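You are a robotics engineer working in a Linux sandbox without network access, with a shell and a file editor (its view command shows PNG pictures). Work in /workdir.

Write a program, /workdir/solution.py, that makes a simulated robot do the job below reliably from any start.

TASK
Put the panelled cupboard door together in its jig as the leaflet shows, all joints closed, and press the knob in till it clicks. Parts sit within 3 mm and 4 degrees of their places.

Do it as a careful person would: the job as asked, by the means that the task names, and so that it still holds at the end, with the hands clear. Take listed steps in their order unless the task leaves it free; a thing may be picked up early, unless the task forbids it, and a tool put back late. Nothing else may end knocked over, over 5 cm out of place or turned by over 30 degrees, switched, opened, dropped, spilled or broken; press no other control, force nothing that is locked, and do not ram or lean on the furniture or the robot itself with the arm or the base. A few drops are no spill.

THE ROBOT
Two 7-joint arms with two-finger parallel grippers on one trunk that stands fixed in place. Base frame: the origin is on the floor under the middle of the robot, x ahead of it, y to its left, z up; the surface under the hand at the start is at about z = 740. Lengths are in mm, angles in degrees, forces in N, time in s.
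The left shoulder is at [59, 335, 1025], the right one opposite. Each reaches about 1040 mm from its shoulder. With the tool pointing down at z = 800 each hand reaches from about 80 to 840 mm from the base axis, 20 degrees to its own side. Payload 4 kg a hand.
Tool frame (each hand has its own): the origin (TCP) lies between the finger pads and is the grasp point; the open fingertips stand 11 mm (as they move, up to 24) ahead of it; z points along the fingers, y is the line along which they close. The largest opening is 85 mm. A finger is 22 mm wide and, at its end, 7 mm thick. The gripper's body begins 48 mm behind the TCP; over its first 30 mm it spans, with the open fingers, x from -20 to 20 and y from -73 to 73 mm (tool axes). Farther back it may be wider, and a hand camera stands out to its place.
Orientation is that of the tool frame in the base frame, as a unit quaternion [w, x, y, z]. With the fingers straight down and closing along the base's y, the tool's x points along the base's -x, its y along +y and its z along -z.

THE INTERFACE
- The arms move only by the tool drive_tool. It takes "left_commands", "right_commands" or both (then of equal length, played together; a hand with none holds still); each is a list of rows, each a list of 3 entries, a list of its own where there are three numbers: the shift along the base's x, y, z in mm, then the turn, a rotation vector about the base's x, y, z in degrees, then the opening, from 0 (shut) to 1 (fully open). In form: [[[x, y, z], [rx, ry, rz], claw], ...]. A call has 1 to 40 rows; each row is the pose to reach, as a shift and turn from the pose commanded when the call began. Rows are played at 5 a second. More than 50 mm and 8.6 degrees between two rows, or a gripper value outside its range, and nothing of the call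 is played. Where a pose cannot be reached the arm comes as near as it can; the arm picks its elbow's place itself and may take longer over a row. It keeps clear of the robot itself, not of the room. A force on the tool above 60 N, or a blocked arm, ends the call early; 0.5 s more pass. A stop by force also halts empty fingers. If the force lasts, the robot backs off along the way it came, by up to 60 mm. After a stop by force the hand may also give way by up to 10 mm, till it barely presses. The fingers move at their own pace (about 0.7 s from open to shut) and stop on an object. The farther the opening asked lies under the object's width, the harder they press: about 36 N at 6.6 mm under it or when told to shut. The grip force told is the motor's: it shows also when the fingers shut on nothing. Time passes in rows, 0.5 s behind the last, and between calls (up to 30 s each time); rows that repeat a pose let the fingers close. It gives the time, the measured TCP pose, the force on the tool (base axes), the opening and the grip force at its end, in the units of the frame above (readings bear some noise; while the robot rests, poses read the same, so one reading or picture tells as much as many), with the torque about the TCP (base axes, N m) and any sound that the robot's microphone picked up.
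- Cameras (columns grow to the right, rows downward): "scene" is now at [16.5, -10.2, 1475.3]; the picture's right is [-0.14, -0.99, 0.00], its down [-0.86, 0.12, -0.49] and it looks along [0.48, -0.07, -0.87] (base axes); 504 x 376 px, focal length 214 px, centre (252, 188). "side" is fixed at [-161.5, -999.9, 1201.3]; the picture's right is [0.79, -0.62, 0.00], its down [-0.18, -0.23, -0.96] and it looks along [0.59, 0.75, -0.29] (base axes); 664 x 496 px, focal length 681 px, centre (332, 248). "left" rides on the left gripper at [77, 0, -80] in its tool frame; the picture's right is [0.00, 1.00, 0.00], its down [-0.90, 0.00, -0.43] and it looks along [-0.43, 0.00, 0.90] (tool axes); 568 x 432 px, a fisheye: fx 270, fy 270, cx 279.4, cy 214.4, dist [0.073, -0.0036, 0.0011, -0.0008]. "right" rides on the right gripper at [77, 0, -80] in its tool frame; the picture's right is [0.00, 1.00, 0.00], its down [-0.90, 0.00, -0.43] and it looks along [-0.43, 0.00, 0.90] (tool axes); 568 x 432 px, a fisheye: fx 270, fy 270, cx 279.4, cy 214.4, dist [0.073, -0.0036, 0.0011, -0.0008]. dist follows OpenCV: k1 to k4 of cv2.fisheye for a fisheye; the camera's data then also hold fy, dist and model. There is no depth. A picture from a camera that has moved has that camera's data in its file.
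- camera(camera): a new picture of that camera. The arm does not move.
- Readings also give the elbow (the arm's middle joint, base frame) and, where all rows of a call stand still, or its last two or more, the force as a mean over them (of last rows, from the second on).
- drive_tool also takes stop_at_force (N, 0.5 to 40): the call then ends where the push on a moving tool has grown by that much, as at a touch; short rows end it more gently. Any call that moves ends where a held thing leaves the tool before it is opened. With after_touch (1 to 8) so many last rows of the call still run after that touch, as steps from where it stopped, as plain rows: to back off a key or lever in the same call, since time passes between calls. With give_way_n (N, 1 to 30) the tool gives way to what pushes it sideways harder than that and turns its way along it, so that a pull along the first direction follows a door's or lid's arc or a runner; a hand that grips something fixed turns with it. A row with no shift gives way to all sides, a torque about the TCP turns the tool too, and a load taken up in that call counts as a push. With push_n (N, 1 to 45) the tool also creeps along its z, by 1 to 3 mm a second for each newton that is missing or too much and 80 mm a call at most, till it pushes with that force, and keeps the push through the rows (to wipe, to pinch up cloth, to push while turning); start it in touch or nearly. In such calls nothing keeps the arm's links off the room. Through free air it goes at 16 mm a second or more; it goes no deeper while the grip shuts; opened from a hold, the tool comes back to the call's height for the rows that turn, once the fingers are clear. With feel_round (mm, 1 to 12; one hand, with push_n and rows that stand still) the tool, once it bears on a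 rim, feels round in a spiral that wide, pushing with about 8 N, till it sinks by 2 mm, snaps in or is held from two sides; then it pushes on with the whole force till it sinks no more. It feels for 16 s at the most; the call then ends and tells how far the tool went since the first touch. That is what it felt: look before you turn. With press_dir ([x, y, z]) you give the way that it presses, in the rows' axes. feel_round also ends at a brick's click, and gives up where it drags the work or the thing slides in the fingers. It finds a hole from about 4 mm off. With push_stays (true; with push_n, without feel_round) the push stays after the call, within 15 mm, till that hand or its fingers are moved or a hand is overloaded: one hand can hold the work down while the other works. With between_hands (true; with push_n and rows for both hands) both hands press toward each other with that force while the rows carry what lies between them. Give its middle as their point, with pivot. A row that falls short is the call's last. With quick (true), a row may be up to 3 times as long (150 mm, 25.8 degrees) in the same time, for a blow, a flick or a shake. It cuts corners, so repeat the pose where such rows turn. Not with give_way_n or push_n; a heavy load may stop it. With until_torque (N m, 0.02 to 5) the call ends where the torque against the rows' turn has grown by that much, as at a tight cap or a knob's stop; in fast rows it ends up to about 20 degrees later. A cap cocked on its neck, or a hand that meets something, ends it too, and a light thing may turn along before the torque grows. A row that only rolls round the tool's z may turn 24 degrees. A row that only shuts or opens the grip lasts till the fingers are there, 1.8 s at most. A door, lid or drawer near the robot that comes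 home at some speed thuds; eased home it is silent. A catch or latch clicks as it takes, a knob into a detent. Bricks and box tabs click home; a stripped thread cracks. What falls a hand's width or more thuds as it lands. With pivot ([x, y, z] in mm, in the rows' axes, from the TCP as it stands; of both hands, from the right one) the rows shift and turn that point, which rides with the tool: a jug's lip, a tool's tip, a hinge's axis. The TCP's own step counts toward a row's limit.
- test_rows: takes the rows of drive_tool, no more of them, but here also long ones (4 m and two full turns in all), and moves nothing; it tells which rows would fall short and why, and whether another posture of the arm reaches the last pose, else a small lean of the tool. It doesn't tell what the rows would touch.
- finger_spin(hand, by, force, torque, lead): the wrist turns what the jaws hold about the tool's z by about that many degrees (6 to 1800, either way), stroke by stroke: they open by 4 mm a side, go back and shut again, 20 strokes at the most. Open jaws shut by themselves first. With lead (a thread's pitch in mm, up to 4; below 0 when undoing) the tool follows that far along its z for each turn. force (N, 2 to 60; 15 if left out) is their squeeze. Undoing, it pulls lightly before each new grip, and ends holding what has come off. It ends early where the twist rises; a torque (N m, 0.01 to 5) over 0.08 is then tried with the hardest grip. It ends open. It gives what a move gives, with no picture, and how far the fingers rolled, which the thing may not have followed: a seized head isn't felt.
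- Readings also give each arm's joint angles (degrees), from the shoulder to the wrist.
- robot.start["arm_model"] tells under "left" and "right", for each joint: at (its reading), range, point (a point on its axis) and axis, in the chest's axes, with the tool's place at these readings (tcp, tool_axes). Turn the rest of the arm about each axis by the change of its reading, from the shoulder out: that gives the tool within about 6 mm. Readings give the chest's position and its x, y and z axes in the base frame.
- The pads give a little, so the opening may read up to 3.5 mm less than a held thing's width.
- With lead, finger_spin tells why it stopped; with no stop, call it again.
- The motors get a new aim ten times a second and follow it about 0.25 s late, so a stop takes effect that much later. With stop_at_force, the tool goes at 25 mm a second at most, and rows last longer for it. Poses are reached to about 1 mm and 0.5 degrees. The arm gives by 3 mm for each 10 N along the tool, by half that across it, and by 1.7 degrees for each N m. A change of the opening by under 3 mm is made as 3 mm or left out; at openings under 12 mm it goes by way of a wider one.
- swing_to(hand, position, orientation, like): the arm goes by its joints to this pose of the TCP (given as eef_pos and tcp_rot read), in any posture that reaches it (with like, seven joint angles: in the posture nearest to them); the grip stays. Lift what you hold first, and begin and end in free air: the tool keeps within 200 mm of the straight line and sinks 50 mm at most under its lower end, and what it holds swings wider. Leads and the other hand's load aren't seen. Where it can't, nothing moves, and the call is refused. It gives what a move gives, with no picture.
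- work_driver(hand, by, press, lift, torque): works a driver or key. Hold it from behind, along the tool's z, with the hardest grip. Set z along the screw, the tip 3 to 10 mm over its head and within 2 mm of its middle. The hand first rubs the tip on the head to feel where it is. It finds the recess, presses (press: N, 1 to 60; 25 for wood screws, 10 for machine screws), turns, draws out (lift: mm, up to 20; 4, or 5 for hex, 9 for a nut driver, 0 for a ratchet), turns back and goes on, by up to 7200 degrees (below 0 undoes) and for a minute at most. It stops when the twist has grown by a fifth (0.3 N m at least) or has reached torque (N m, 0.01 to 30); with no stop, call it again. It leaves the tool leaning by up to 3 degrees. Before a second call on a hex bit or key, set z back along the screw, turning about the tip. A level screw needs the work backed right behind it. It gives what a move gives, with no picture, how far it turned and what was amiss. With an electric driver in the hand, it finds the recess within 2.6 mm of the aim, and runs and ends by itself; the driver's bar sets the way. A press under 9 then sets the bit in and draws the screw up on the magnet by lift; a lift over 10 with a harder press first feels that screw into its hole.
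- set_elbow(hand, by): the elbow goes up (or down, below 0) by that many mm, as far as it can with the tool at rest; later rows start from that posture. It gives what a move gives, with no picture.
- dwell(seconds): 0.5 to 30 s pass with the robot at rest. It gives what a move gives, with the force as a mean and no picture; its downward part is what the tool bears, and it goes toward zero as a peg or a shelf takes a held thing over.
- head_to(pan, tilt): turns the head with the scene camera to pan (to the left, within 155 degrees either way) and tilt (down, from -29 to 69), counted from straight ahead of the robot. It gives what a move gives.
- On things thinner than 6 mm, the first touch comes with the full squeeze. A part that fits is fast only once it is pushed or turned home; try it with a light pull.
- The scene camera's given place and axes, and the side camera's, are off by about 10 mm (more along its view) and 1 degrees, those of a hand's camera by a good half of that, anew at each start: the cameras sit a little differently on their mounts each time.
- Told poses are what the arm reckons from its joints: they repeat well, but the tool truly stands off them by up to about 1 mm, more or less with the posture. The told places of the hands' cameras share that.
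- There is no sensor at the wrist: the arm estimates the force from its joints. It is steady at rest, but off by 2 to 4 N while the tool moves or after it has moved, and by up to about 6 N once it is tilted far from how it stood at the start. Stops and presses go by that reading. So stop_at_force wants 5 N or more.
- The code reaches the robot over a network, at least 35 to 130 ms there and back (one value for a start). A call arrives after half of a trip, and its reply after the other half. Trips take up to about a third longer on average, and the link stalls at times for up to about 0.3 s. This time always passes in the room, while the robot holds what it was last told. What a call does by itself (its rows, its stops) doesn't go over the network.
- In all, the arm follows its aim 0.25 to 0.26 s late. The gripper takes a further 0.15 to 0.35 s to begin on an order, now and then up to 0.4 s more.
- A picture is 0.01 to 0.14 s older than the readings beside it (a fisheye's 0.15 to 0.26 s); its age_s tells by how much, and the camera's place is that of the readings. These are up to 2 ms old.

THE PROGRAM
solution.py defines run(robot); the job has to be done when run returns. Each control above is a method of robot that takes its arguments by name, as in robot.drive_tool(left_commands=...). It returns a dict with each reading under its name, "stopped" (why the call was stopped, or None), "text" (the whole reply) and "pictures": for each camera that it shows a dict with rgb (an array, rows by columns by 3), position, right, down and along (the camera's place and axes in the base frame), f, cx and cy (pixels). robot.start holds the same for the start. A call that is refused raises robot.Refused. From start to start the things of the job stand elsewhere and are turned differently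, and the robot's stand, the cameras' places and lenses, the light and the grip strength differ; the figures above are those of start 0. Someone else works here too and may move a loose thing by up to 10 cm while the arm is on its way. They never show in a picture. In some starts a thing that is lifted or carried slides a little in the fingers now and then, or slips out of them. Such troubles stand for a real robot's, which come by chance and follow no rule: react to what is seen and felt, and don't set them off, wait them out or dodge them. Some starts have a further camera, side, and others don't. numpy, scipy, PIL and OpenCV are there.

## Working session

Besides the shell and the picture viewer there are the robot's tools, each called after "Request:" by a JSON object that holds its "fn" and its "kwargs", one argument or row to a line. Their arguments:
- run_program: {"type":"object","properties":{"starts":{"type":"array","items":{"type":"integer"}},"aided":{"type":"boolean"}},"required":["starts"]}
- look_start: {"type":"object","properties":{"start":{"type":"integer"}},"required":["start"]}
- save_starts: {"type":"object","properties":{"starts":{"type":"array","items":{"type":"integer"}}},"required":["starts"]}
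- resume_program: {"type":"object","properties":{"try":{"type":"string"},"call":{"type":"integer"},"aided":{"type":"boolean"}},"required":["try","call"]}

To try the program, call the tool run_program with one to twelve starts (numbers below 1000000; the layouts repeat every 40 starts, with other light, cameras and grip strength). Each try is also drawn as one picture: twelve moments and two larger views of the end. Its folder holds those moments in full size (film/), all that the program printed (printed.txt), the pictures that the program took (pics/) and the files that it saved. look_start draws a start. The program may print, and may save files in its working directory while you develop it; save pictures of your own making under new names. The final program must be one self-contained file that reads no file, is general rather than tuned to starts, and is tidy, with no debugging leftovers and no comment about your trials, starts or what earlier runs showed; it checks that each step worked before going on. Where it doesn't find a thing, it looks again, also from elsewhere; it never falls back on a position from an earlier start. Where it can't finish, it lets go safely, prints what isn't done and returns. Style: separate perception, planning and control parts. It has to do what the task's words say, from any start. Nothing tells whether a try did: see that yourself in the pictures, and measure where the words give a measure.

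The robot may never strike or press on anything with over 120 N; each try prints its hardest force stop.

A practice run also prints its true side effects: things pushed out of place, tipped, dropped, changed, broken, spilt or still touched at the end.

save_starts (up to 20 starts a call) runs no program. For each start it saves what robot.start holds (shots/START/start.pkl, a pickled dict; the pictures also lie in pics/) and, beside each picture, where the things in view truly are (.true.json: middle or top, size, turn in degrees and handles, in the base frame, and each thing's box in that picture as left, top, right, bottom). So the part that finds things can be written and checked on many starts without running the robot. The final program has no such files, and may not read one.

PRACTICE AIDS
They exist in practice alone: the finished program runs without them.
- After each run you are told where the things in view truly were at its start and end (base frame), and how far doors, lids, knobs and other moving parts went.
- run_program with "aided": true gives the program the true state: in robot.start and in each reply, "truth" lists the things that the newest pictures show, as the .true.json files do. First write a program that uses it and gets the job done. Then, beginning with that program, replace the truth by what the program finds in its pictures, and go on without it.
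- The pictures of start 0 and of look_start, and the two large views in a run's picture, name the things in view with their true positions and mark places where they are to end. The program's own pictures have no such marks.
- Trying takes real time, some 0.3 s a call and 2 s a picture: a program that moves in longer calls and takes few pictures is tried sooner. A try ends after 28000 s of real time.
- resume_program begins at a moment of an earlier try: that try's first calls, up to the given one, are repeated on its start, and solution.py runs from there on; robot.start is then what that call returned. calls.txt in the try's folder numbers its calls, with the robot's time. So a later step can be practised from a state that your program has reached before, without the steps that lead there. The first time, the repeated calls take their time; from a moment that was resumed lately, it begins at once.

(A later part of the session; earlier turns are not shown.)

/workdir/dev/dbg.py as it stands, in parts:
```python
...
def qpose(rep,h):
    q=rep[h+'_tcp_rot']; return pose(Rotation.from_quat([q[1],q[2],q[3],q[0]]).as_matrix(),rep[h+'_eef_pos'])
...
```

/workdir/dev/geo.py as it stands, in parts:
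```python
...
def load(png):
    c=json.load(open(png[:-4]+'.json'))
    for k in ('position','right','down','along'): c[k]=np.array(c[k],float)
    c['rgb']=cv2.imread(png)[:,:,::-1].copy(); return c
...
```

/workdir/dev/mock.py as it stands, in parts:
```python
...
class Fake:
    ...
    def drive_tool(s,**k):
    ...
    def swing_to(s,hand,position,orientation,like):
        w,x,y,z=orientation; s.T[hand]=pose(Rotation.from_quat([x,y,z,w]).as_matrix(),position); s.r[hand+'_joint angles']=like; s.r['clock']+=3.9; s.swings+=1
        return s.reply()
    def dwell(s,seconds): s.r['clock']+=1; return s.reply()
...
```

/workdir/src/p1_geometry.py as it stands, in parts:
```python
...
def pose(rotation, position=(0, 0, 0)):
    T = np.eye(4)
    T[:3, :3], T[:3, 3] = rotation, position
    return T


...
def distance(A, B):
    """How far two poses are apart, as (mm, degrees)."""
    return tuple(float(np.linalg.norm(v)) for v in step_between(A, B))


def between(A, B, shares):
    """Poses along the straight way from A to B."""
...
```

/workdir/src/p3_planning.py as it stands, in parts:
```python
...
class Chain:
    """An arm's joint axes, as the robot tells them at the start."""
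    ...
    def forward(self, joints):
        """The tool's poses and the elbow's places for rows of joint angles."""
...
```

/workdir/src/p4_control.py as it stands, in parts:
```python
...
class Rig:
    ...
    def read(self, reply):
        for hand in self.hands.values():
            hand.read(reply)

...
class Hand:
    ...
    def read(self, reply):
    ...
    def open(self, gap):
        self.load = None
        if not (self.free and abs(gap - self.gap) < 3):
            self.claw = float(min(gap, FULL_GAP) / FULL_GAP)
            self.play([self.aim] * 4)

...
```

```bash
cd /workdir && grep -v "stock\|groove\|clutter\|post\|TROUBLE swing" runs/012_start12/log.txt | cut -c1-170 | tail -42; echo; grep -v "stock\|groove\|clutter\|post\|TROUBLE swing" runs/012_start13/log.txt | cut -c1-200 | sed -n '/INSTALL right panel/,$p'
```

```text
[203]   feel left (10,) False went [ -0.5   0.1 -34.3] left [0.34 0.18 0.13] F [ 1.5 -0.1  0.9]
[205]   taken option 0 gap 36.0 [ 17.  51.  -7. 101. 129. -53. -38.]
[207] REFUSED swing_to it found no way there; nothing moved
[208] REFUSED swing_to it found no way there; nothing moved
[209] REFUSED swing_to it found no way there; nothing moved
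[210] REFUSED swing_to it found no way there; nothing moved
[210]   no way left [ 490. -273.  984.] [ 552. -122.  889.] [ 0.71 -0.   -0.71]
[211] REFUSED swing_to it found no way there; nothing moved
[212] REFUSED swing_to it found no way there; nothing moved
[213] REFUSED swing_to it found no way there; nothing moved
[214] REFUSED swing_to it found no way there; nothing moved
[214]   no way left [ 490. -273.  984.] [ 552. -122.  889.] [ 0.71 -0.   -0.71]
[215] REFUSED swing_to it found no way there; nothing moved
[216] REFUSED swing_to it found no way there; nothing moved
[217] REFUSED swing_to it found no way there; nothing moved
[218] REFUSED swing_to it found no way there; nothing moved
[218]   no way left [ 490. -273.  984.] [ 400.  480. 1050.] [ 0.  0. -1.]
[218] TROUBLE the left hand finds no way to [ 552. -122.  889.] (last fit 0.92 132)
[218] LAY end rail [429.13 -45.18 750.  ] [0. 1. 0.]
[223]   load 1 moved(tool) [-0.74 -0.77  0.34] [ 0.13 -0.04  0.02] match 1.00 49 err [0.57 0.23 0.62] cam [0.8] rest [1.0, 0.79, 0.57]
[225]   feel left (6,) False went [ -0.6  -0.9 -16.1] left [ 0.37  0.23 -0.03] F [ 1.8 -1.4  1.4]
[229]   place [-0.82 -0.21  0.  ] [-0.   0.  -0.2] match 1.00 132
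[258] INSTALL right rail 0.6
[258] TAKE end rail [428.32 -45.39 750.  ] 1 cost 0.0 toolz [-0.   -0.71 -0.71]
[265]   place [ 0.06 -0.38 -0.  ] [ 0.    0.   -0.01] match 1.00 134
[267]   feel left (10,) False went [  0.4  -0.7 -33.2] left [-0.02  0.17 -0.07] F [ 2.6 -1.3  0.3]
[269]   taken option 0 gap 36.0 [ -2.  50. -30. 117.  98. -20. -26.]
[269]   no way left [429. -17. 801.] [ 552. -122.  913.] [ 0.71 -0.   -0.71]
[271] REFUSED swing_to it found no way there; nothing moved
[272] REFUSED swing_to it found no way there; nothing moved
[273] REFUSED swing_to it found no way there; nothing moved
[274] REFUSED swing_to it found no way there; nothing moved
[274]   no way left [428. -17. 800.] [ 552. -122.  913.] [ 0.71 -0.   -0.71]
[275] REFUSED swing_to it found no way there; nothing moved
[276] REFUSED swing_to it found no way there; nothing moved
[276]   no way left [428. -17. 800.] [ 400.  480. 1050.] [ 0.  0. -1.]
[276] TROUBLE the left hand finds no way to [ 552. -122.  913.] (last fit 1.00 134)
[276] LAY end rail [429.13 -45.18 750.  ] [0. 1. 0.]
[281]   load 1 moved(tool) [-0.9  -0.9   0.12] [-0.11 -0.17  0.2 ] match 0.92 93 err [0.56 0.19 0.42] cam [0.5] rest [0.99, 0.77, 1.0]
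[283]   feel left (6,) False went [ -0.4  -0.5 -15.7] left [ 0.14  0.33 -0.28] F [ 0.6 -1.9  0.4]
[287]   place [-0.66 -0.91 -0.  ] [0.   0.   0.08] match 0.97 155
[291] cpu 29 clock [441.2] pics 54

[298] INSTALL right panel 0.7
[298] TAKE panel [ 712.92 -314.89  808.48] -1 cost 0.1 toolz [ 0.    0.41 -0.91]
[304]   place [0. 0. 0.] [0. 0. 0.] match 0.67 188
[306]   feel right (10,) False went [ -0.1   0.3 -49.7] left [-0.01  0.06  0.35] F [ 0.4 -0.1  0. ]
[308]   taken option 0 gap 14.0 [-17.  59. -20.  44.  -6.  81. -83.]
[323]   load 2 moved(tool) [-0.86 -0.4  -0.39] [-0.15 -0.31  0.19] match 0.47 265 err [0.42 0.28 0.21] cam [0.6, 0.5] rest [0.9, 0.98, 0.98, 0.91, 0.0]
[327]   load 2 moved(tool) [-0.05 -0.45  0.55] [0.23 0.5  0.13] match 0.54 276 err [0.35 0.26 0.23] cam [0.8, 0.6] rest [0.87, 0.95, 0.98, 0.9, 0.0]
[329]   feel right (8,) True went [  -0.1    0.2 -135.3] left [-0.06 -0.56 -7.01] F [ 1.2 -0.2  0.6]
[329]   short 1.01
[330]   feel right (18,) False went [ 0.4  0.  -0.2] left [-0.46 -0.56 -9.81] F [-1.9 -1.8 12.7]
[330]   short 0.81
[335] CONFIRMED right panel [-1.22 -0.78 -0.52] [ 0.34  0.76 -0.07] 0.64 150
[335] INSTALL left panel 3.6
[335] TAKE panel [ 782.6  -314.81  808.47] -1 cost 2.3 toolz [ 0.05  0.59 -0.81]
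[343]   place [0. 0. 0.] [0. 0. 0.] match 0.78 156
[345]   feel right (10,) False went [  2.9   0.  -50.2] left [ 0.6  -0.04  0.64] F [ 0.3  0.1 -0.4]
[347]   STOPPED: stopped in row 2 (right hand): the arm was blocked; the commanded pose is now the measured one
[347] TROUBLE the right hand did not get through (stopped in row 2 (right hand): the arm was blocked; the commanded pose is now the measured one) (last fit 0.78 156)
[349]   STOPPED: stopped in row 2 (right hand): the arm was blocked; the commanded pose is now the measured one
[349] TROUBLE the right hand did not get through (stopped in row 2 (right hand): the arm was blocked; the commanded pose is now the measured one) (last fit 0.78 156)
[356] cpu 24 clock [553.3] pics 68
```

```bash
cd /workdir && cat > /tmp/sw.py <<'E'
import pickle,glob,numpy as np
exec(open('dev/dbg.py').read())
np.set_printoptions(precision=0,suppress=True,linewidth=220)
rows=[]
for f in sorted(glob.glob('runs/01[0-9]_start*/tape.pkl')):
    s,t=pickle.load(open(f,'rb')); last=s
    chest=pose(np.transpose(s['chest axes']),s['chest position'])
    ch={h:Chain(s['arm_model'][h],chest,qpose(s,h)) for h in ('left','right')}
    for i,(n,k,r) in enumerate(t):
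        if n=='swing_to':
            h=k['hand']; q0=np.array(last[h+'_joint angles']); q1=np.array(k['like']); ok=isinstance(r,dict)
            held=last[h+'_finger_force']>10
            T,E=ch[h].forward(np.linspace(q0,q1,21)); P=T[:,:3,3]
            bulge=np.linalg.norm(P-np.linspace(P[0],P[-1],21),axis=1).max(); sink=min(P[0,2],P[-1,2])-P[:,2].min()
            ang=np.degrees(np.arccos(np.clip(T[:,:3,2]@T[0,:3,2],-1,1))); ang2=np.degrees(np.arccos(np.clip(T[:,:3,2]@T[-1,:3,2],-1,1)))
            rows.append((f[5:16],i+1,h,ok,held,q0,q1,bulge,sink,T[:,2,2].max(),ang.max(),ang[-1],(r['clock']-last['clock']) if ok else 0, np.abs(np.array(r[h+'_joint angles'])-q1).max() if ok else 0))
        if isinstance(r,dict) and 'left_eef_pos' in r: last=r
pickle.dump(rows,open('/tmp/sw.pkl','wb'))
print(len(rows),sum(not r[3] for r in rows))
for held in (False,True):
    for cross in (False,True):
        R=[r for r in rows if r[4]==held and (r[5][5]*r[6][5]<0)==cross]
        print('held',held,'cross',cross,len(R),'refused',sum(not r[3] for r in R))
def pr(r): print(r[0],r[1],r[2][0],int(r[3]),int(r[4]),r[5],r[6],'b%.0f s%.0f zmax%.2f a%.0f/%.0f t%.1f off%.0f'%r[7:])
print('held crossing');[pr(r) for r in rows if r[4] and r[5][5]*r[6][5]<0]
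print('other refused');[pr(r) for r in rows if not r[3] and not (r[4] and r[5][5]*r[6][5]<0)]
E
python /tmp/sw.py
```

```text
926 41
held False cross False 675 refused 0
held False cross True 119 refused 1
held True cross False 97 refused 10
held True cross True 35 refused 30
held crossing
011_start3/ 127 r 1 1 [ -4.  26. -44. 125.  44. -23.  89.] [  2.  23. -22. 103.  14.  42. -12.] b68 s3 zmax-0.47 a53/53 t7.9 off1
011_start3/ 184 l 0 1 [ 19.  54. -30. 102. 114. -19. -51.] [ 29.  39. -37. 104.  92.  33.  39.] b31 s0 zmax-0.70 a44/44 t0.0 off0
011_start3/ 185 l 0 1 [ 19.  54. -30. 102. 114. -19. -51.] [ 44.  42. -19.  94.  94.  16.  11.] b26 s0 zmax-0.70 a37/37 t0.0 off0
011_start3/ 186 l 0 1 [ 19.  54. -30. 102. 114. -19. -51.] [ 27.  45. -44. 104.  96.  29.  28.] b23 s0 zmax-0.70 a33/33 t0.0 off0
011_start3/ 188 l 0 1 [ 19.  54. -30. 102. 114. -19. -51.] [-27.  35. -47.  99.  64.  29.  45.] b119 s0 zmax-0.70 a60/60 t0.0 off0
011_start3/ 189 l 0 1 [ 19.  54. -30. 102. 114. -19. -51.] [-31.  40. -56.  99.  69.  31.  39.] b111 s0 zmax-0.69 a56/56 t0.0 off0
011_start3/ 190 l 0 1 [ 19.  54. -30. 102. 114. -19. -51.] [-13.  32. -31.  98.  55.  25.  41.] b114 s0 zmax-0.70 a61/61 t0.0 off0
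011_start3/ 191 l 0 1 [ 19.  54. -30. 102. 114. -19. -51.] [-31.  45. -62.  99.  74.  34.  34.] b102 s0 zmax-0.69 a53/53 t0.0 off0
012_start0/ 162 r 0 1 [ 17.  45.   6.  90. 127. -56. -13.] [ 20.  38. -33. 106.  93.  47.  64.] b95 s0 zmax-0.71 a60/60 t0.0 off0
012_start0/ 163 r 0 1 [ 17.  45.   6.  90. 127. -56. -13.] [ 36.  34.  -9. 106.  86.  33.  64.] b89 s0 zmax-0.71 a60/60 t0.0 off0
012_start0/ 164 r 0 1 [ 17.  45.   6.  90. 127. -56. -13.] [ 12.  42. -37.  98. 103.  37.  53.] b74 s0 zmax-0.65 a57/57 t0.0 off0
012_start0/ 167 r 1 1 [ 18.  42. -15.  98.  20. -51. -64.] [-37.  26. -45.  97.  17.  26.  59.] b77 s0 zmax0.06 a59/59 t2.6 off109
012_start12 125 r 0 1 [ -3.  30. -62. 115. -85. -16.  -3.] [  0.  45. -48. 113. -49.  23. -59.] b31 s0 zmax-0.62 a37/37 t0.0 off0
012_start12 126 r 0 1 [ -3.  30. -62. 115. -85. -16.  -3.] [ 11.  41. -33. 106. -28.  16. -55.] b46 s0 zmax-0.63 a22/22 t0.0 off0
012_start12 127 r 0 1 [ -3.  30. -62. 115. -85. -16.  -3.] [  5.  48. -40. 108. -21.  16. -71.] b51 s0 zmax-0.64 a28/28 t0.0 off0
012_start12 207 l 0 1 [ 35.  40. -16.  84. 129. -18.   7.] [ 43.  46. -28.  86.  79.  58.  70.] b89 s0 zmax-0.54 a54/54 t0.0 off0
012_start12 208 l 0 1 [ 35.  40. -16.  84. 129. -18.   7.] [51. 36. -7. 84. 98. 17. 46.] b22 s0 zmax-0.47 a32/32 t0.0 off0
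012_start12 209 l 0 1 [ 35.  40. -16.  84. 129. -18.   7.] [ 34.  51. -46.  86.  89.  69.  68.] b91 s0 zmax-0.53 a54/54 t0.0 off0
012_start12 211 l 0 1 [ 35.  40. -16.  84. 129. -18.   7.] [ 43.  46. -28.  86.  79.  58.  70.] b89 s0 zmax-0.54 a54/54 t0.0 off0
012_start12 212 l 0 1 [ 35.  40. -16.  84. 129. -18.   7.] [ 51.  42. -10.  84.  88.  34.  48.] b46 s0 zmax-0.54 a42/42 t0.0 off0
012_start12 213 l 0 1 [ 35.  40. -16.  84. 129. -18.   7.] [ 34.  51. -46.  86.  89.  69.  68.] b91 s0 zmax-0.53 a54/54 t0.0 off0
012_start12 214 l 0 1 [ 35.  40. -16.  84. 129. -18.   7.] [ 33.  50. -43.  82. 113.  43.  43.] b39 s0 zmax-0.46 a37/37 t0.0 off0
012_start12 215 l 0 1 [ 35.  40. -16.  84. 129. -18.   7.] [ -3.  32. -33.  89.  89.  15.  54.] b64 s0 zmax-0.46 a48/48 t0.0 off0
012_start12 216 l 0 1 [ 35.  40. -16.  84. 129. -18.   7.] [-22.  33. -50.  90.  77.  32.  68.] b117 s0 zmax-0.47 a57/57 t0.0 off0
012_start12 217 l 0 1 [ 35.  40. -16.  84. 129. -18.   7.] [  8.  29. -19.  89.  85.  15.  58.] b66 s0 zmax-0.47 a52/52 t0.0 off0
012_start12 218 l 0 1 [ 35.  40. -16.  84. 129. -18.   7.] [-23.  37. -56.  90.  82.  35.  62.] b109 s0 zmax-0.48 a53/53 t0.0 off0
012_start12 271 l 0 1 [ -2.  50. -30. 117.  98. -20. -26.] [ 28.  36. -41. 105.  72.  32.  28.] b41 s0 zmax-0.71 a32/32 t0.0 off0
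012_start12 272 l 0 1 [ -2.  50. -30. 117.  98. -20. -26.] [ 20.  43. -48. 110.  90.  16.  29.] b19 s0 zmax-0.71 a14/14 t0.0 off0
012_start12 273 l 0 1 [ -2.  50. -30. 117.  98. -20. -26.] [ 35.  23. -22. 107.  76.  21.  47.] b48 s0 zmax-0.70 a39/39 t0.0 off0
012_start12 274 l 0 1 [ -2.  50. -30. 117.  98. -20. -26.] [ 25.  47. -55.  91.  74.  40.  35.] b57 s0 zmax-0.71 a25/25 t0.0 off0
012_start12 275 l 0 1 [ -2.  50. -30. 117.  98. -20. -26.] [-31.  42. -59. 124.  60.  23.  39.] b46 s0 zmax-0.71 a29/29 t0.0 off0
012_start12 276 l 0 1 [ -2.  50. -30. 117.  98. -20. -26.] [-41.  52. -67. 120.  52.  18.  62.] b43 s0 zmax-0.71 a17/16 t0.0 off0
012_start13 195 r 1 1 [ -1.  40. -28. 118. 109.  30. -56.] [  8.  36. -23. 105.  30. -20. -86.] b84 s9 zmax-0.46 a45/45 t10.0 off2
012_start13 197 r 1 1 [  8.  37. -24. 105.  29. -20. -84.] [-33.  26. -44. 101.  22.  29.  28.] b39 s5 zmax-0.46 a36/36 t7.1 off1
012_start13 235 r 1 1 [ -34.   40.  -46.  122.   68.   12. -102.] [ -22.   33.  -34.  113.  -13.  -29. -135.] b68 s0 zmax-0.39 a44/44 t4.9 off1
other refused
010_start0/ 108 l 0 1 [ -31.   47.  -46.  110. -108.  -31.  -58.] [-17.  27. -39. 114. -71.  -0. -58.] b44 s0 zmax-0.68 a32/32 t0.0 off0
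010_start0/ 109 l 0 1 [ -31.   47.  -46.  110. -108.  -31.  -58.] [-33.  32. -60. 114. -56.  -2. -72.] b56 s0 zmax-0.58 a40/40 t0.0 off0
010_start0/ 110 l 0 1 [ -31.   47.  -46.  110. -108.  -31.  -58.] [-35.  37. -67. 114. -40.  -1. -87.] b69 s0 zmax-0.53 a46/46 t0.0 off0
011_start3/ 187 l 0 1 [ 19.  54. -30. 102. 114. -19. -51.] [ 26.  46. -31. 101.   8. -37. -82.] b58 s0 zmax-0.22 a48/48 t0.0 off0
011_start5/ 115 r 0 0 [-40.  34. -20. 123. 102. -18.  45.] [-34.  37. -26. 103.  33.  36.  32.] b84 s0 zmax-0.82 a31/31 t0.0 off0
012_start0/ 166 r 0 1 [ 18.  42. -15.  98.  20. -51. -64.] [  20.   38.  -33.  106.  -87.  -47. -116.] b89 s0 zmax0.06 a63/63 t0.0 off0
012_start12 210 l 0 1 [ 35.  40. -16.  84. 129. -18.   7.] [ 34.  40. -20.  89.  36. -29. -39.] b46 s0 zmax-0.15 a31/31 t0.0 off0
012_start13 191 r 0 1 [ -17.   38.  -37.  124.  108.   26. -109.] [ 21.  48. -27. 101. 119.  52.  47.] b33 s0 zmax-0.50 a30/30 t0.0 off0
012_start13 193 r 0 1 [ -1.  40. -28. 118. 109.  30. -56.] [ 34.  45.  -7. 101. 117.  41.  39.] b24 s0 zmax-0.50 a25/25 t0.0 off0
012_start13 194 r 0 1 [ -1.  40. -28. 118. 109.  30. -56.] [ 11.  54. -45. 101. 122.  64.  55.] b16 s0 zmax-0.50 a25/25 t0.0 off0
012_start13 196 r 0 1 [  8.  37. -24. 105.  29. -20. -84.] [  21.   48.  -27.  101.  -61.  -52. -133.] b74 s0 zmax-0.32 a41/41 t0.0 off0
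```

```bash
cd /workdir && cat > /tmp/sw.py <<'E'
import pickle,glob,numpy as np
exec(open('dev/dbg.py').read())
np.set_printoptions(precision=0,suppress=True,linewidth=220)
rows=[]
def ang(a,b): return np.degrees(np.arccos(np.clip((a*b).sum(-1),-1,1)))
for f in sorted(glob.glob('runs/01[0-9]_start*/tape.pkl')):
    s,t=pickle.load(open(f,'rb')); last=s
    chest=pose(np.transpose(s['chest axes']),s['chest position'])
    ch={h:Chain(s['arm_model'][h],chest,qpose(s,h)) for h in ('left','right')}
    for i,(n,k,r) in enumerate(t):
        if n=='swing_to':
            h=k['hand']; o='left' if h=='right' else 'right'; q0=np.array(last[h+'_joint angles']); q1=np.array(k['like']); ok=isinstance(r,dict)
            held=last[h+'_finger_force']>10
            T,E=ch[h].forward(np.linspace(q0,q1,21)); P=T[:,:3,3]
            S=between(T[0],T[-1],np.linspace(0,1,21))
            g=T[:,2,:3]
            tilt=ang(T[:,:3,2],-Z)
            F=dict(bulge=np.linalg.norm(P-S[:,:3,3],axis=1).max(), rot=distance(T[0],T[-1])[1], dev=max(distance(a,b)[1] for a,b in zip(T,S)),
              g0=ang(g,g[0]).max(), gend=ang(g[-1],g[0]), gover=ang(g,g[0]).max()-ang(g[-1],g[0]), gmin=np.minimum(ang(g,g[0]),ang(g,g[-1])).max(),
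              tiltover=tilt.max()-max(tilt[0],tilt[-1]), tiltunder=min(tilt[0],tilt[-1])-tilt.min(), zmin=P[:,2].min(), dist=np.linalg.norm(P[0]-P[-1]),
              other=np.linalg.norm(P-last[o+'_eef_pos'],axis=1).min(), dq=np.abs(q1-q0).max(), ytilt=np.degrees(np.arcsin(np.abs(g[:,1]).max())),
              gslerp=ang(g,S[:,2,:3]).max())
            rows.append((f[5:16],i+1,h,ok,held,q0,q1,F))
        if isinstance(r,dict) and 'left_eef_pos' in r: last=r
pickle.dump(rows,open('/tmp/sw.pkl','wb'))
H=[r for r in rows if r[4] and abs(r[6][5])>5]
for k in H[0][7]:
    a=np.array([r[7][k] for r in H if r[3]]); b=np.array([r[7][k] for r in H if not r[3]])
    print(k,'ok',np.percentile(a,[0,10,50,90,100]),'ref',np.percentile(b,[0,10,50,90,100]))
E
python /tmp/sw.py
```

```text
bulge ok [  0.   5.  26.  59. 118.] ref [ 16.  23.  57. 110. 119.]
rot ok [  0.  27.  61. 117. 176.] ref [ 22.  36.  62. 127. 178.]
dev ok [  0.   1.   5.  15. 178.] ref [ 1.  5.  8. 18. 19.]
g0 ok [  0.  19.  42.  74. 108.] ref [ 14.  24.  56.  86. 116.]
gend ok [  0.  19.  41.  74. 108.] ref [ 14.  24.  56.  86. 116.]
gover ok [ 0.  0.  0.  0. 13.] ref [0. 0. 0. 0. 0.]
gmin ok [ 0. 10. 22. 41. 58.] ref [11. 14. 29. 45. 61.]
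tiltover ok [0. 0. 0. 0. 1.] ref [ 0.  0.  0.  7. 10.]
tiltunder ok [ 0.  0.  0.  4. 13.] ref [0. 0. 0. 0. 8.]
zmin ok [ 799.  801.  854.  933. 1040.] ref [800. 800. 858. 984. 984.]
dist ok [ 23.  84. 164. 338. 497.] ref [ 86. 105. 176. 554. 601.]
other ok [ 92. 220. 512. 737. 899.] ref [ 82. 203. 346. 529. 613.]
dq ok [  7.  23.  52. 113. 185.] ref [ 40.  53.  79. 104. 156.]
ytilt ok [ 0.  5. 31. 60. 61.] ref [19. 37. 44. 52. 87.]
gslerp ok [ 0.  1.  4. 13. 52.] ref [ 1.  4.  8. 18. 19.]
```

```bash
cd /workdir && cat > /tmp/sw2.py <<'E'
import pickle,numpy as np
np.set_printoptions(precision=0,suppress=True,linewidth=220)
rows=pickle.load(open('/tmp/sw.pkl','rb'))
def pr(r): print(r[0][4:],r[1],r[2][0],int(r[3]),int(r[4]),r[5],r[6],'rot%.0f'%r[7]['rot'])
R=[r for r in rows if not r[4] and r[5][5]*r[6][5]<0 and abs(r[5][4])>85]
print(len(R)); [pr(r) for r in R[:14]]
R=[r for r in rows if r[4] and r[3] and (abs(r[5][4])>85 or abs(r[6][4])>85)]
print(len(R)); [pr(r) for r in R[:32]]
E
python /tmp/sw2.py
```

```text
34
start0/ 37 l 1 0 [  3.  39. -27. 109. 108. -10. -32.] [  20.   36.  -35.  124.  121.   40. -101.] rot44
start0/ 76 r 1 0 [ -12.   37.  -29.  122.  -88.  -15. -140.] [ -39.   43.  -30.  126.  -63.   27. -117.] rot42
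start0/ 87 l 1 0 [  24.   57.  -31.   63. -103.  -64. -105.] [ 18.  61. -27.  61. -64.   5. -51.] rot105
start0/ 131 l 1 0 [ -45.   41. -108.  114. -134.  -48.   48.] [ -79.   27. -105.  108.  -61.   17.   78.] rot107
start0/ 37 r 1 0 [  14.   35.  -38.   98. -126.  -46.  106.] [-30.  26. -51.  97. -55.  16. 123.] rot82
start0/ 47 l 1 0 [ -6.  35. -28. 116. 109. -18. -24.] [  9.  36. -33. 121. 117.  17. -71.] rot32
start0/ 86 r 1 0 [  6.  52. -18.  57. 110. -27.  65.] [-34.  34. -42.  77.  63.  26. 103.] rot63
start0/ 149 r 1 0 [ 19.  45.  -0.  79. 107. -24. 105.] [ 14.  42. -15.  85.  61.  15. 120.] rot45
start0/ 191 l 1 0 [-19.  52. -26. 109.  93. -40.  66.] [ -7.  49. -21.  86.  50.  19.  98.] rot55
start2/ 38 r 1 0 [   5.   32.  -39.  105. -125.  -41.  108.] [-34.  24. -52. 100. -55.  18. 124.] rot82
start2/ 81 r 1 0 [  -8.   42.  -55.  117. -128.  -29.  -51.] [-41.  29. -60. 107. -56.  24.  45.] rot160
start2/ 228 l 1 0 [-11.  51. -26. 105.  94. -37.  57.] [-42.  34. -45. 100.  55.  20.  99.] rot58
start2/ 254 l 1 0 [-28.  55. -25. 103. 112. -44.  55.] [-50.  35. -45. 100.  63.  16.  98.] rot64
start3/ 37 r 1 0 [  16.   32.  -39.  105. -124.  -45.   98.] [-29.  24. -52. 101. -54.  16. 119.] rot82
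44
start0/ 111 l 1 1 [ -31.   47.  -46.  110. -108.  -31.  -58.] [ -37.   37.  -98.  117. -131.  -39.   44.] rot118
start0/ 203 r 1 1 [ 12.  41. -33.  86.  29.  58.  98.] [ 21.  38. -33. 106.  93.  47.  63.] rot49
start0/ 272 l 1 1 [ 23.  51. -25.  91.  75.  80.  80.] [ 20.  42. -31. 122. 124.  62.  32.] rot48
start0/ 347 l 1 1 [ 21.  42. -28. 121. 124.  60.  31.] [ 21.  36. -33. 105.  83.  45.  31.] rot44
start0/ 399 r 1 1 [-24.  62. -60.  80.  45.  98. 161.] [ -3.  51. -60. 116.  88.  75.  74.] rot64
start0/ 400 r 1 1 [ -2.  49. -58. 116.  88.  73.  74.] [ -4.  47. -51. 131. 133.  72.  39.] rot36
start0/ 124 r 1 1 [  5.  43. -10.  86. 132. -88.  58.] [ 25.  49.  13.  71. 146. -59.  91.] rot64
start0/ 161 r 1 1 [ 12.  41. -33.  86.  29.  57.  99.] [ 20.  38. -33. 106.  93.  47.  64.] rot49
start0/ 203 l 1 1 [ 24.  51. -25.  92.  75.  80.  80.] [ 20.  41. -31. 122. 124.  62.  32.] rot48
start0/ 246 r 1 1 [ -24.   60.  -56.   80. -137.  -96.  -16.] [  3.  49. -58. 119. -83. -87. -94.] rot74
start2/ 193 r 1 1 [ -10.   36.  -36.  128.   91.   43. -134.] [ -1.  38. -31. 130. 103.  49. -81.] rot71
start2/ 194 r 1 1 [ -1.  37. -31. 130. 103.  48. -80.] [ 20.  42. -31. 122. 124.  62.  32.] rot136
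start2/ 230 r 1 1 [ 10.  34. -29. 124.  66.  25. -89.] [ 28.  38. -31. 117.  90.  46. -30.] rot94
start2/ 231 r 1 1 [ 29.  37. -30. 117.  90.  45. -30.] [ 41.  53. -25. 107. 121.  80.  31.] rot89
start3/ 192 l 1 1 [ 19.  54. -30. 102. 114. -19. -51.] [ 34.  44.  -7. 114.  75. -30. -29.] rot11
start3/ 241 r 1 1 [  2.  37. -48. 103.  39.  49.  84.] [ 21.  32. -37. 112.  90.  50.  62.] rot48
start3/ 284 r 1 1 [ 37.  46. -40. 107.  61.  85.  88.] [ 46.  48. -27. 100. 102.  67.  44.] rot56
start3/ 321 r 1 1 [ 34.  40. -23. 101.  62.  71. -60.] [ -0.  29. -42. 128. 110.  42.  51.] rot139
start5/ 202 r 1 1 [ 12.  41. -28.  81.  38.  69.  76.] [ 20.  38. -33. 106.  93.  46.  64.] rot62
start5/ 238 r 1 1 [ -5.  44. -54. 110.  38.  58.  98.] [  1.  35. -36. 121. 114.  40.  52.] rot56
start5/ 282 r 1 1 [-28.  52. -45.  93.  33.  64. 141.] [ 19.  43. -51. 127. 104.  78.  70.] rot79
start5/ 283 r 1 1 [ 21.  42. -48. 127. 104.  76.  70.] [ 45.  55. -25.  98. 117.  78.  36.] rot40
start0/ 123 r 1 1 [  6.  41.  -9.  86. 132. -87.  52.] [ 25.  49.  13.  71. 146. -59.  91.] rot67
start0/ 161 r 1 1 [  7.  54.  14.  91. 132. -76. -25.] [ 16.  45.   5.  90. 128. -56. -13.] rot34
start0/ 165 r 1 1 [ 17.  45.   6.  90. 127. -56. -13.] [ 19.  41. -13.  98.  20. -52. -64.] rot143
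start0/ 210 r 1 1 [ 15.  40. -31.  91.  65.  24.  67.] [ 20.  38. -33. 106.  93.  47.  64.] rot39
start12 128 r 1 1 [ -3.  30. -62. 115. -85. -16.  -3.] [  -6.   34.  -62.  111. -101.  -26.    9.] rot15
start12 129 r 1 1 [  -5.   33.  -61.  111. -102.  -26.    9.] [  -4.   59.  -61.   78. -140.  -55.   35.] rot42
start12 170 r 1 1 [ 22.  41. -35.  93.  52.  70. 102.] [ 37.  44. -29. 113. 109.  67.  36.] rot48
start12 206 l 1 1 [ 17.  51.  -7. 101. 129. -53. -38.] [ 35.  40. -18.  84. 132. -18.   4.] rot84
start12 219 l 1 1 [ 35.  40. -16.  84. 129. -18.   7.] [  4.  46. -28. 116.  99. -22. -34.] rot102
start12 277 l 1 1 [ -2.  50. -30. 117.  98. -20. -26.] [  0.  46. -28. 117. 101. -23. -33.] rot0
```

```bash
cd /workdir && sed -n 268,272p runs/012_start12/calls.txt | cut -c1-150; cat src/p1_geometry.py src/p2_perception.py src/p3_planning.py > solution.py && cat >> solution.py <<'E'
def run(robot):
    np.set_printoptions(precision=0,suppress=True,linewidth=200)
    s=robot.start; h='left'
    def qp(r):
        w,x,y,z=r[h+'_tcp_rot']; return pose(Rotation.from_quat([x,y,z,w]).as_matrix(),r[h+'_eef_pos'])
    print(s[h+'_eef_pos'],s[h+'_joint angles'],s[h+'_finger_gap'],'arm_model' in s)
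    import pickle
    ch=Chain(MODEL,np.array(CHEST),np.array(TOOL0))
    r=robot.drive_tool(left_commands=[[[0,0,z],[0,0,0],0] for z in (30,60,90,120,150)])
    q0=np.array(r[h+'_joint angles'])
    def swing(q):
        T=ch.forward(np.array([q]))[0][0]; x,y,z,w=Rotation.from_matrix(T[:3,:3]).as_quat().tolist()
        try: return robot.swing_to(hand=h,position=T[:3,3].tolist(),orientation=[w,x,y,z],like=[float(a) for a in q])
        except robot.Refused as e: return None
    print('base',q0)
    for d in ([0,0,0,0,0,0,55],[0,0,0,0,0,0,-55],[0,0,0,0,0,10,0],[0,0,0,0,0,25,0],[0,0,0,0,0,40,0],[0,0,0,0,0,55,0],[0,0,0,0,0,-30,0],[0,0,0,0,-90,0,0],[0,0,0,0,-45,0,0],[0,0,0,0,-45,0,45],[0,0,0,0,-90,0,90],
              [22,-7,-18,-7,-8,0,0],[22,-7,-18,-7,-8,0,55],[22,-7,-18,-7,-8,40,0],[22,-7,-18,-7,-8,40,55],[0,0,0,0,0,40,55],[0,0,0,0,0,40,-55],[0,0,0,0,-90,40,90]):
        q=q0+d; a=robot.dwell(seconds=0.5)['clock']; r=swing(q)
        if r is None: print(d,'REFUSED'); continue
        b=swing(q0)
        print(d,'ok %.1f'%(r['clock']-a),np.array(r[h+'_joint angles'])-q,r[h+'_finger_gap'],'back',None if b is None else np.array(b[h+'_joint angles'])-q0)
        if b is None: q0=q
E
python - <<'E'
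import pickle
exec(open('/workdir/dev/dbg.py').read())
s,t=pickle.load(open('/workdir/runs/012_start12/tape.pkl','rb'))
chest=pose(np.transpose(s['chest axes']),s['chest position'])
open('/workdir/solution.py','a').write('\nMODEL=%r\nCHEST=%r\nTOOL0=%r\n'%(s['arm_model']['left'],chest.tolist(),qpose(s,'left').tolist()))
E
tail -3 solution.py | cut -c1-150
```

```text
268 430.9 s drive_tool
269 436.1 s swing_to
270 441.2 s swing_to
MODEL={'at': [-8.26, 23.02, -31.18, 86.12, 12.1, 74.14, 155.68], 'range': [[-175.0, 175.0], [-126.0, 126.0], [-175.0, 175.0], [2.0, 145.0], [-175.0, 1
CHEST=[[1.0, -0.0004, 0.0, -0.0], [0.0004, 1.0, 0.0, -0.0], [0.0, 0.0, 1.0, 1024.8], [0.0, 0.0, 0.0, 1.0]]
TOOL0=[[-0.99999000006, -0.0039979760121439285, 0.0020039879760721446, 492.8], [-0.004001975988144073, 0.99999000006, -0.0019959880240718562, 229.1], 
```

```bash
cd /workdir && sed -n 248,258p runs/012_start12/calls.txt | cut -c1-150; python - <<'E'
import pickle
s,t=pickle.load(open('/workdir/runs/012_start12/tape.pkl','rb'))
for i in range(264,271): print(i+1,t[i][0],t[i][2].get('clock') if isinstance(t[i][2],dict) else 'ref')
E
```

```text
248 402.9 s test_rows
249 404.0 s dwell
250 404.0 s camera
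251 405.0 s drive_tool
252 407.4 s drive_tool
253 409.6 s drive_tool
254 410.7 s drive_tool
255 414.5 s swing_to
256 421.7 s swing_to
257 421.8 s test_rows
258 422.6 s drive_tool
265 camera None
266 drive_tool 405.0
267 drive_tool 407.4
268 drive_tool 409.6
269 drive_tool 410.7
270 swing_to 414.5
271 swing_to ref
```

Request:
{"fn": "resume_program", "kwargs": {
  "try": "012_start12",
  "call": 254
}}

```text
start 12: the program ran to its end; ended at 499 s after 48 calls; force stops 0; side effects: pd rail is still touched; picture: runs/013_start12/film.png
truly, at the start (base frame, mm): plain oak stile middle [523.0, 378.0, 750.0], turned -9.0 degrees; drilled oak stile middle [538.0, 239.0, 750.0], turned -24.0 degrees; oak end rail middle [377.0, -32.0, 750.0], turned 146.0 degrees; oak end rail middle [433.0, -301.0, 750.0], turned -91.0 degrees; oak double grooved rail middle [425.0, -188.0, 750.0], turned -104.0 degrees; raised ash panel middle [563.0, -265.0, 808.0], turned -90.0 degrees; raised ash panel middle [633.0, -265.0, 808.0], turned -90.0 degrees; turned walnut knob middle [713.0, -10.0, 751.0], turned 114.0 degrees; yellow duster middle [523.0, -447.0, 765.0], its own corners [[400.0, -504.0, 761.0], [352.0, -438.0, 761.0], [648.0, -387.0, 774.0], [695.0, -459.0, 761.0]], 37% lying open; polished walnut board middle [523.0, -447.0, 750.0], turned -90.0 degrees; leaflet middle [887.0, 40.0, 953.0], turned -90.0 degrees
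truly, at the end (base frame, mm): plain oak stile middle [568.0, 11.0, 770.0], turned 90.0 degrees; drilled oak stile middle [538.0, 239.0, 750.0], turned -24.0 degrees; oak end rail middle [663.0, -38.0, 1133.0], turned -138.0 degrees; oak end rail middle [433.0, -301.0, 750.0], turned -91.0 degrees; oak double grooved rail middle [568.0, 11.0, 843.0], turned -90.0 degrees; raised ash panel middle [563.0, -265.0, 808.0], turned -90.0 degrees; raised ash panel middle [633.0, -265.0, 808.0], turned -90.0 degrees; turned walnut knob middle [713.0, -10.0, 751.0], turned 114.0 degrees; leaflet middle [887.0, 40.0, 953.0], turned -90.0 degrees; yellow duster middle [523.0, -447.0, 765.0], its own corners [[400.0, -504.0, 761.0], [352.0, -438.0, 761.0], [648.0, -387.0, 774.0], [695.0, -459.0, 761.0]], 37% lying open; polished walnut board middle [523.0, -447.0, 750.0], turned -90.0 degrees
[428.0, -17.0, 800.0] [-1.1, 50.2, -29.2, 116.9, 98.0, -20.9, -26.7] 36.0 True
base [  6.  27. -18. 112. 122. -40. -65.]
[0, 0, 0, 0, 0, 0, 55] ok 3.6 [ 1. -0.  1.  0. -0.  0.  0.] 36.0 back [ 1. -0.  2. -0. -1. -1.  0.]
[0, 0, 0, 0, 0, 0, -55] ok 3.6 [ 2. -0.  2.  0. -1. -1.  0.] 36.0 back [ 0. -0.  1.  0. -1. -0.  1.]
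[0, 0, 0, 0, 0, 10, 0] ok 1.3 [ 2. -0.  3.  0. -2. -1.  1.] 36.0 back [ 2. -0.  2.  0. -1. -0.  0.]
[0, 0, 0, 0, 0, 25, 0] ok 2.0 [ 2. -0.  2. -0. -1. -1.  1.] 36.0 back [ 1. -0.  1.  0. -0. -0.  0.]
[0, 0, 0, 0, 0, 40, 0] ok 2.8 [-2.  0. -2.  0. -9.  1. 10.] 36.0 back [-0. -1.  2. -0. -2. 21.  2.]
[0, 0, 0, 0, 0, 55, 0] ok 2.4 [-1.  0. -1.  0. -1.  1.  1.] 36.4 back [-3.  0. -2.  0. -7. 23.  7.]
[0, 0, 0, 0, 0, -30, 0] ok 3.4 [-1.  0. -1.  0.  0.  1. -0.] 36.4 back [ 2. -0.  2. -0. -1. -1.  0.]
[0, 0, 0, 0, -90, 0, 0] REFUSED
[0, 0, 0, 0, -45, 0, 0] REFUSED
[0, 0, 0, 0, -45, 0, 45] REFUSED
[0, 0, 0, 0, -90, 0, 90] ok 5.3 [ 0. -0.  0.  0.  0.  0. -0.] 36.4 back None
[22, -7, -18, -7, -8, 0, 0] REFUSED
[22, -7, -18, -7, -8, 0, 55] REFUSED
[22, -7, -18, -7, -8, 40, 0] REFUSED
[22, -7, -18, -7, -8, 40, 55] REFUSED
[0, 0, 0, 0, 0, 40, 55] ok 4.0 [ -0.   0.   0.   0.  16.   0. -16.] 36.4 back [-0.  0. -1.  0. -1. -0.  1.]
[0, 0, 0, 0, 0, 40, -55] ok 3.7 [ 1. -0.  1.  0. -9.  0.  9.] 36.4 back [-0.  0. -0.  0. -0. -0.  0.]
[0, 0, 0, 0, -90, 40, 90] ok 5.5 [ 1. -0.  1.  0.  5.  0. -5.] 36.4 back [ 0. -0.  0.  0. -0.  0.  0.]
```

```bash
cd /workdir && cat > /tmp/b.py <<'E'
import pickle
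exec(open('/workdir/dev/dbg.py').read())
s,t=pickle.load(open('/workdir/runs/012_start12/tape.pkl','rb'))
chest=pose(np.transpose(s['chest axes']),s['chest position'])
ch=Chain(s['arm_model']['left'],chest,qpose(s,'left'))
print(t[268][2]['right_eef_pos'],t[268][2]['right_elbow'],t[268][2]['right_tcp_rot'])
q0=np.array([6,27,-18,112,122,-40,-65.])
def sh(q,tag):
    T,E=ch.forward(np.array([q])); T=T[0]; print(tag,q,T[:3,3].round(),'z',T[:3,2],'g',-T[2,:3])
sh(q0,'base')
for d,r in (([0,0,0,0,0,0,55],1),([0,0,0,0,0,0,-55],1),([0,0,0,0,0,40,0],1),([0,0,0,0,0,55,0],1),([0,0,0,0,0,-30,0],1),([0,0,0,0,-90,0,0],0),([0,0,0,0,-45,0,0],0),([0,0,0,0,-45,0,45],0),([0,0,0,0,-90,0,90],1)): sh(q0+d,r)
q0=q0+[0,0,0,0,-90,0,90]
for d,r in (([22,-7,-18,-7,-8,0,0],0),([22,-7,-18,-7,-8,0,55],0),([22,-7,-18,-7,-8,40,0],0),([22,-7,-18,-7,-8,40,55],0),([0,0,0,0,0,40,55],1),([0,0,0,0,0,40,-55],1),([0,0,0,0,-90,40,90],1)): sh(q0+d,r)
E
python /tmp/b.py; cat runs/013_start12/calls.txt | tail -50 | tr '\n' ';'
```

```text
[440.0, -122.8, 1030.0] [227.0, -341.1, 1410.9] [-0.002, 0.217, 0.976, -0.001]
base [  6.  27. -18. 112. 122. -40. -65.] [428. -17. 950.] z [-0.   -0.7  -0.71] g [-0.7   0.    0.71]
1 [  6.  27. -18. 112. 122. -40. -10.] [428. -17. 950.] z [-0.   -0.7  -0.71] g [-0.4   0.58  0.71]
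1 [   6.   27.  -18.  112.  122.  -40. -120.] [428. -17. 950.] z [-0.   -0.7  -0.71] g [-0.4  -0.57  0.71]
1 [  6.  27. -18. 112. 122.   0. -65.] [609.  92. 943.] z [ 0.58 -0.35 -0.73] g [-0.48  0.48  0.73]
1 [  6.  27. -18. 112. 122.  15. -65.] [659. 150. 970.] z [ 0.74 -0.16 -0.65] g [-0.4   0.65  0.65]
1 [  6.  27. -18. 112. 122. -70. -65.] [ 288.  -33. 1025.] z [-0.46 -0.75 -0.47] g [-0.84 -0.28  0.47]
0 [  6.  27. -18. 112.  32. -40. -65.] [ 650.  -12. 1124.] z [ 0.71 -0.68 -0.15] g [-0.62 -0.77  0.15]
0 [  6.  27. -18. 112.  77. -40. -65.] [ 527.  -69. 1053.] z [ 0.32 -0.87 -0.38] g [-0.85 -0.37  0.38]
0 [  6.  27. -18. 112.  77. -40. -20.] [ 527.  -69. 1053.] z [ 0.32 -0.87 -0.38] g [-0.86  0.34  0.38]
1 [  6.  27. -18. 112.  32. -40.  25.] [ 650.  -12. 1123.] z [ 0.71 -0.68 -0.15] g [-0.77  0.62  0.15]
0 [ 28.  20. -36. 105.  24. -40.  25.] [ 350. -283. 1309.] z [ 0.24 -0.96  0.15] g [-0.82  0.55 -0.15]
0 [ 28.  20. -36. 105.  24. -40.  80.] [ 350. -283. 1309.] z [ 0.24 -0.96  0.15] g [-0.02  0.99 -0.15]
0 [ 28.  20. -36. 105.  24.   0.  25.] [ 371. -235. 1104.] z [ 0.3  -0.8  -0.51] g [-0.7   0.5   0.51]
0 [ 28.  20. -36. 105.  24.   0.  80.] [ 371. -235. 1104.] z [ 0.3  -0.8  -0.51] g [0.01 0.86 0.51]
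1 [  6.  27. -18. 112.  32.   0.  80.] [609.  92. 943.] z [ 0.58 -0.35 -0.73] g [0.12 0.67 0.73]
1 [  6.  27. -18. 112.  32.   0. -30.] [609.  92. 943.] z [ 0.58 -0.35 -0.73] g [-0.67 -0.12  0.73]
1 [  6.  27. -18. 112. -58.   0. 115.] [610.  92. 944.] z [ 0.58 -0.35 -0.73] g [-0.48  0.48  0.73]
245 394.2 s swing_to;246 398.2 s swing_to;247 401.4 s swing_to;248 401.5 s test_rows;249 402.6 s dwell;250 402.6 s camera;251 403.6 s drive_tool;252 406.0 s drive_tool;253 408.1 s drive_tool;254 409.1 s drive_tool;255 410.7 s drive_tool;256 411.7 s dwell;257 415.3 s swing_to;258 418.8 s swing_to;259 419.8 s dwell;260 423.4 s swing_to;261 426.9 s swing_to;262 427.9 s dwell;263 429.2 s swing_to;264 430.4 s swing_to;265 431.5 s dwell;266 433.5 s swing_to;267 435.5 s swing_to;268 436.5 s dwell;269 439.3 s swing_to;270 441.7 s swing_to;271 442.8 s dwell;272 445.2 s swing_to;273 448.8 s swing_to;274 449.8 s dwell;275 453.2 s swing_to;276 455.5 s swing_to;277 456.5 s dwell;278 457.7 s dwell;279 458.8 s dwell;280 459.9 s dwell;281 465.2 s swing_to;282 466.4 s dwell;283 467.5 s dwell;284 468.6 s dwell;285 469.7 s dwell;286 470.8 s dwell;287 474.8 s swing_to;288 478.6 s swing_to;289 479.6 s dwell;290 483.3 s swing_to;291 486.6 s swing_to;292 487.7 s dwell;293 493.2 s swing_to;294 498.7 s swing_to;
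```

View /workdir/runs/013_start12/film.png

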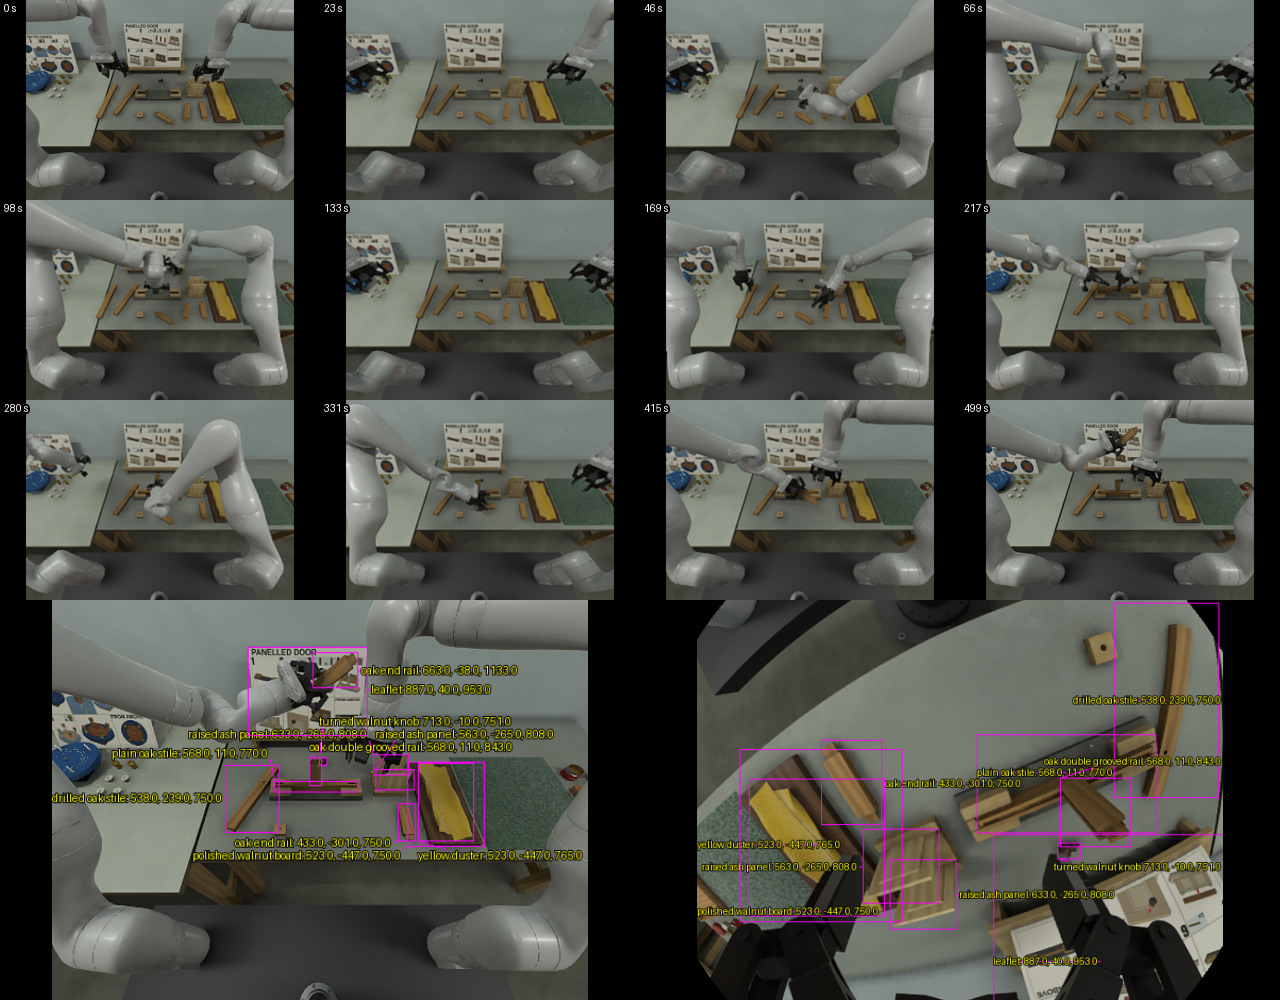

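```bash
cd /workdir && python - <<'E'
s=open('solution.py').read()
a=s.index("    r=robot.drive_tool(left_commands=[[[0,0,z]"); b=s.index("\nMODEL=")
s=s[:a]+'''    q0=np.array(s[h+'_joint angles'])
    def swing(q,like=True):
        T=ch.forward(np.array([q]))[0][0]; x,y,z,w=Rotation.from_matrix(T[:3,:3]).as_quat().tolist()
        try: return robot.swing_to(hand=h,position=T[:3,3].tolist(),orientation=[w,x,y,z],**({'like':[float(a) for a in q]} if like else {}))
        except robot.Refused as e: return None
    B=np.array([20,43,-48,110,90,16,29.]); A=np.array([28,36,-41,105,72,32,28.]); H=np.array([-41,52,-67,120,52,18,62.])
    for tag,G in (('B',B),('A',A),('H',H)):
      for f in (1,0.8,0.6,0.4,0.2):
        q=q0+f*(G-q0); r=swing(q); P=ch.forward(np.array([q]))[0][0][:3,3]
        if r is None: print(tag,f,P,'REFUSED'); continue
        r2=swing(G) if f<1 else None
        b=swing(q0)
        print(tag,f,P,'ok',np.array(r[h+'_joint angles'])-q,'on',r2 is not None,'back',None if b is None else np.array(b[h+'_joint angles'])-q0)
        if b is None:
            swing(q); b=swing(q0); print('back2',b is not None)
        break
    r=robot.drive_tool(left_commands=[[[0,0,z],[0,0,0],0] for z in (20,40)])
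    for k in range(3):
        r=swing(B); print('lift',k,r is not None)
        if r: break
        robot.drive_tool(left_commands=[[[0,0,z],[0,0,0],0] for z in (20,40)])
'''+s[b:]
open('solution.py','w').write(s)
E
```

```text
(no output)
```

Request:
{"fn": "resume_program", "kwargs": {
  "try": "012_start12",
  "call": 255
}}

```text
start 12: the program ran to its end; ended at 443 s after 29 calls; force stops 0; side effects: pd rail is still touched; picture: runs/014_start12/film.png
truly, at the start (base frame, mm): plain oak stile middle [523.0, 378.0, 750.0], turned -9.0 degrees; drilled oak stile middle [538.0, 239.0, 750.0], turned -24.0 degrees; oak end rail middle [377.0, -32.0, 750.0], turned 146.0 degrees; oak end rail middle [433.0, -301.0, 750.0], turned -91.0 degrees; oak double grooved rail middle [425.0, -188.0, 750.0], turned -104.0 degrees; raised ash panel middle [563.0, -265.0, 808.0], turned -90.0 degrees; raised ash panel middle [633.0, -265.0, 808.0], turned -90.0 degrees; turned walnut knob middle [713.0, -10.0, 751.0], turned 114.0 degrees; yellow duster middle [523.0, -447.0, 765.0], its own corners [[400.0, -504.0, 761.0], [352.0, -438.0, 761.0], [648.0, -387.0, 774.0], [695.0, -459.0, 761.0]], 37% lying open; polished walnut board middle [523.0, -447.0, 750.0], turned -90.0 degrees; leaflet middle [887.0, 40.0, 953.0], turned -90.0 degrees
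truly, at the end (base frame, mm): plain oak stile middle [568.0, 11.0, 770.0], turned 90.0 degrees; drilled oak stile middle [538.0, 239.0, 750.0], turned -24.0 degrees; oak end rail middle [429.0, -45.0, 944.0], turned 180.0 degrees; oak end rail middle [433.0, -301.0, 750.0], turned -91.0 degrees; oak double grooved rail middle [568.0, 11.0, 843.0], turned -90.0 degrees; raised ash panel middle [563.0, -265.0, 808.0], turned -90.0 degrees; raised ash panel middle [633.0, -265.0, 808.0], turned -90.0 degrees; turned walnut knob middle [713.0, -10.0, 751.0], turned 114.0 degrees; yellow duster middle [523.0, -447.0, 765.0], its own corners [[400.0, -504.0, 761.0], [352.0, -438.0, 761.0], [648.0, -387.0, 774.0], [695.0, -459.0, 761.0]], 37% lying open; polished walnut board middle [523.0, -447.0, 750.0], turned -90.0 degrees
[428.0, -17.0, 800.9] [-1.1, 50.1, -29.2, 116.9, 98.0, -21.0, -26.8] 36.0 True
B 1 [ 371. -174.  880.] REFUSED
B 0.8 [ 392. -146.  858.] REFUSED
B 0.6 [ 408. -115.  839.] REFUSED
B 0.4 [419. -83. 822.] ok [ 1. -0.  1.  0. -1. -1.  1.] on False back [-0.  0. -0.  0. -1.  0.  1.]
A 1 [ 424. -132.  908.] REFUSED
A 0.8 [ 449. -116.  877.] REFUSED
A 0.6 [461. -95. 849.] REFUSED
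A 0.4 [461. -70. 826.] ok [ 2. -1.  3. -0.  0. -2. -1.] on True back None
back2 True
H 1 [492. 147. 866.] REFUSED
H 0.8 [507. 116. 850.] REFUSED
H 0.6 [509.  80. 836.] REFUSED
H 0.4 [496.  42. 824.] ok [ 0. -0.  1.  0. -0. -1. -0.] on True back None
back2 True
lift 0 False
lift 1 False
lift 2 False
```

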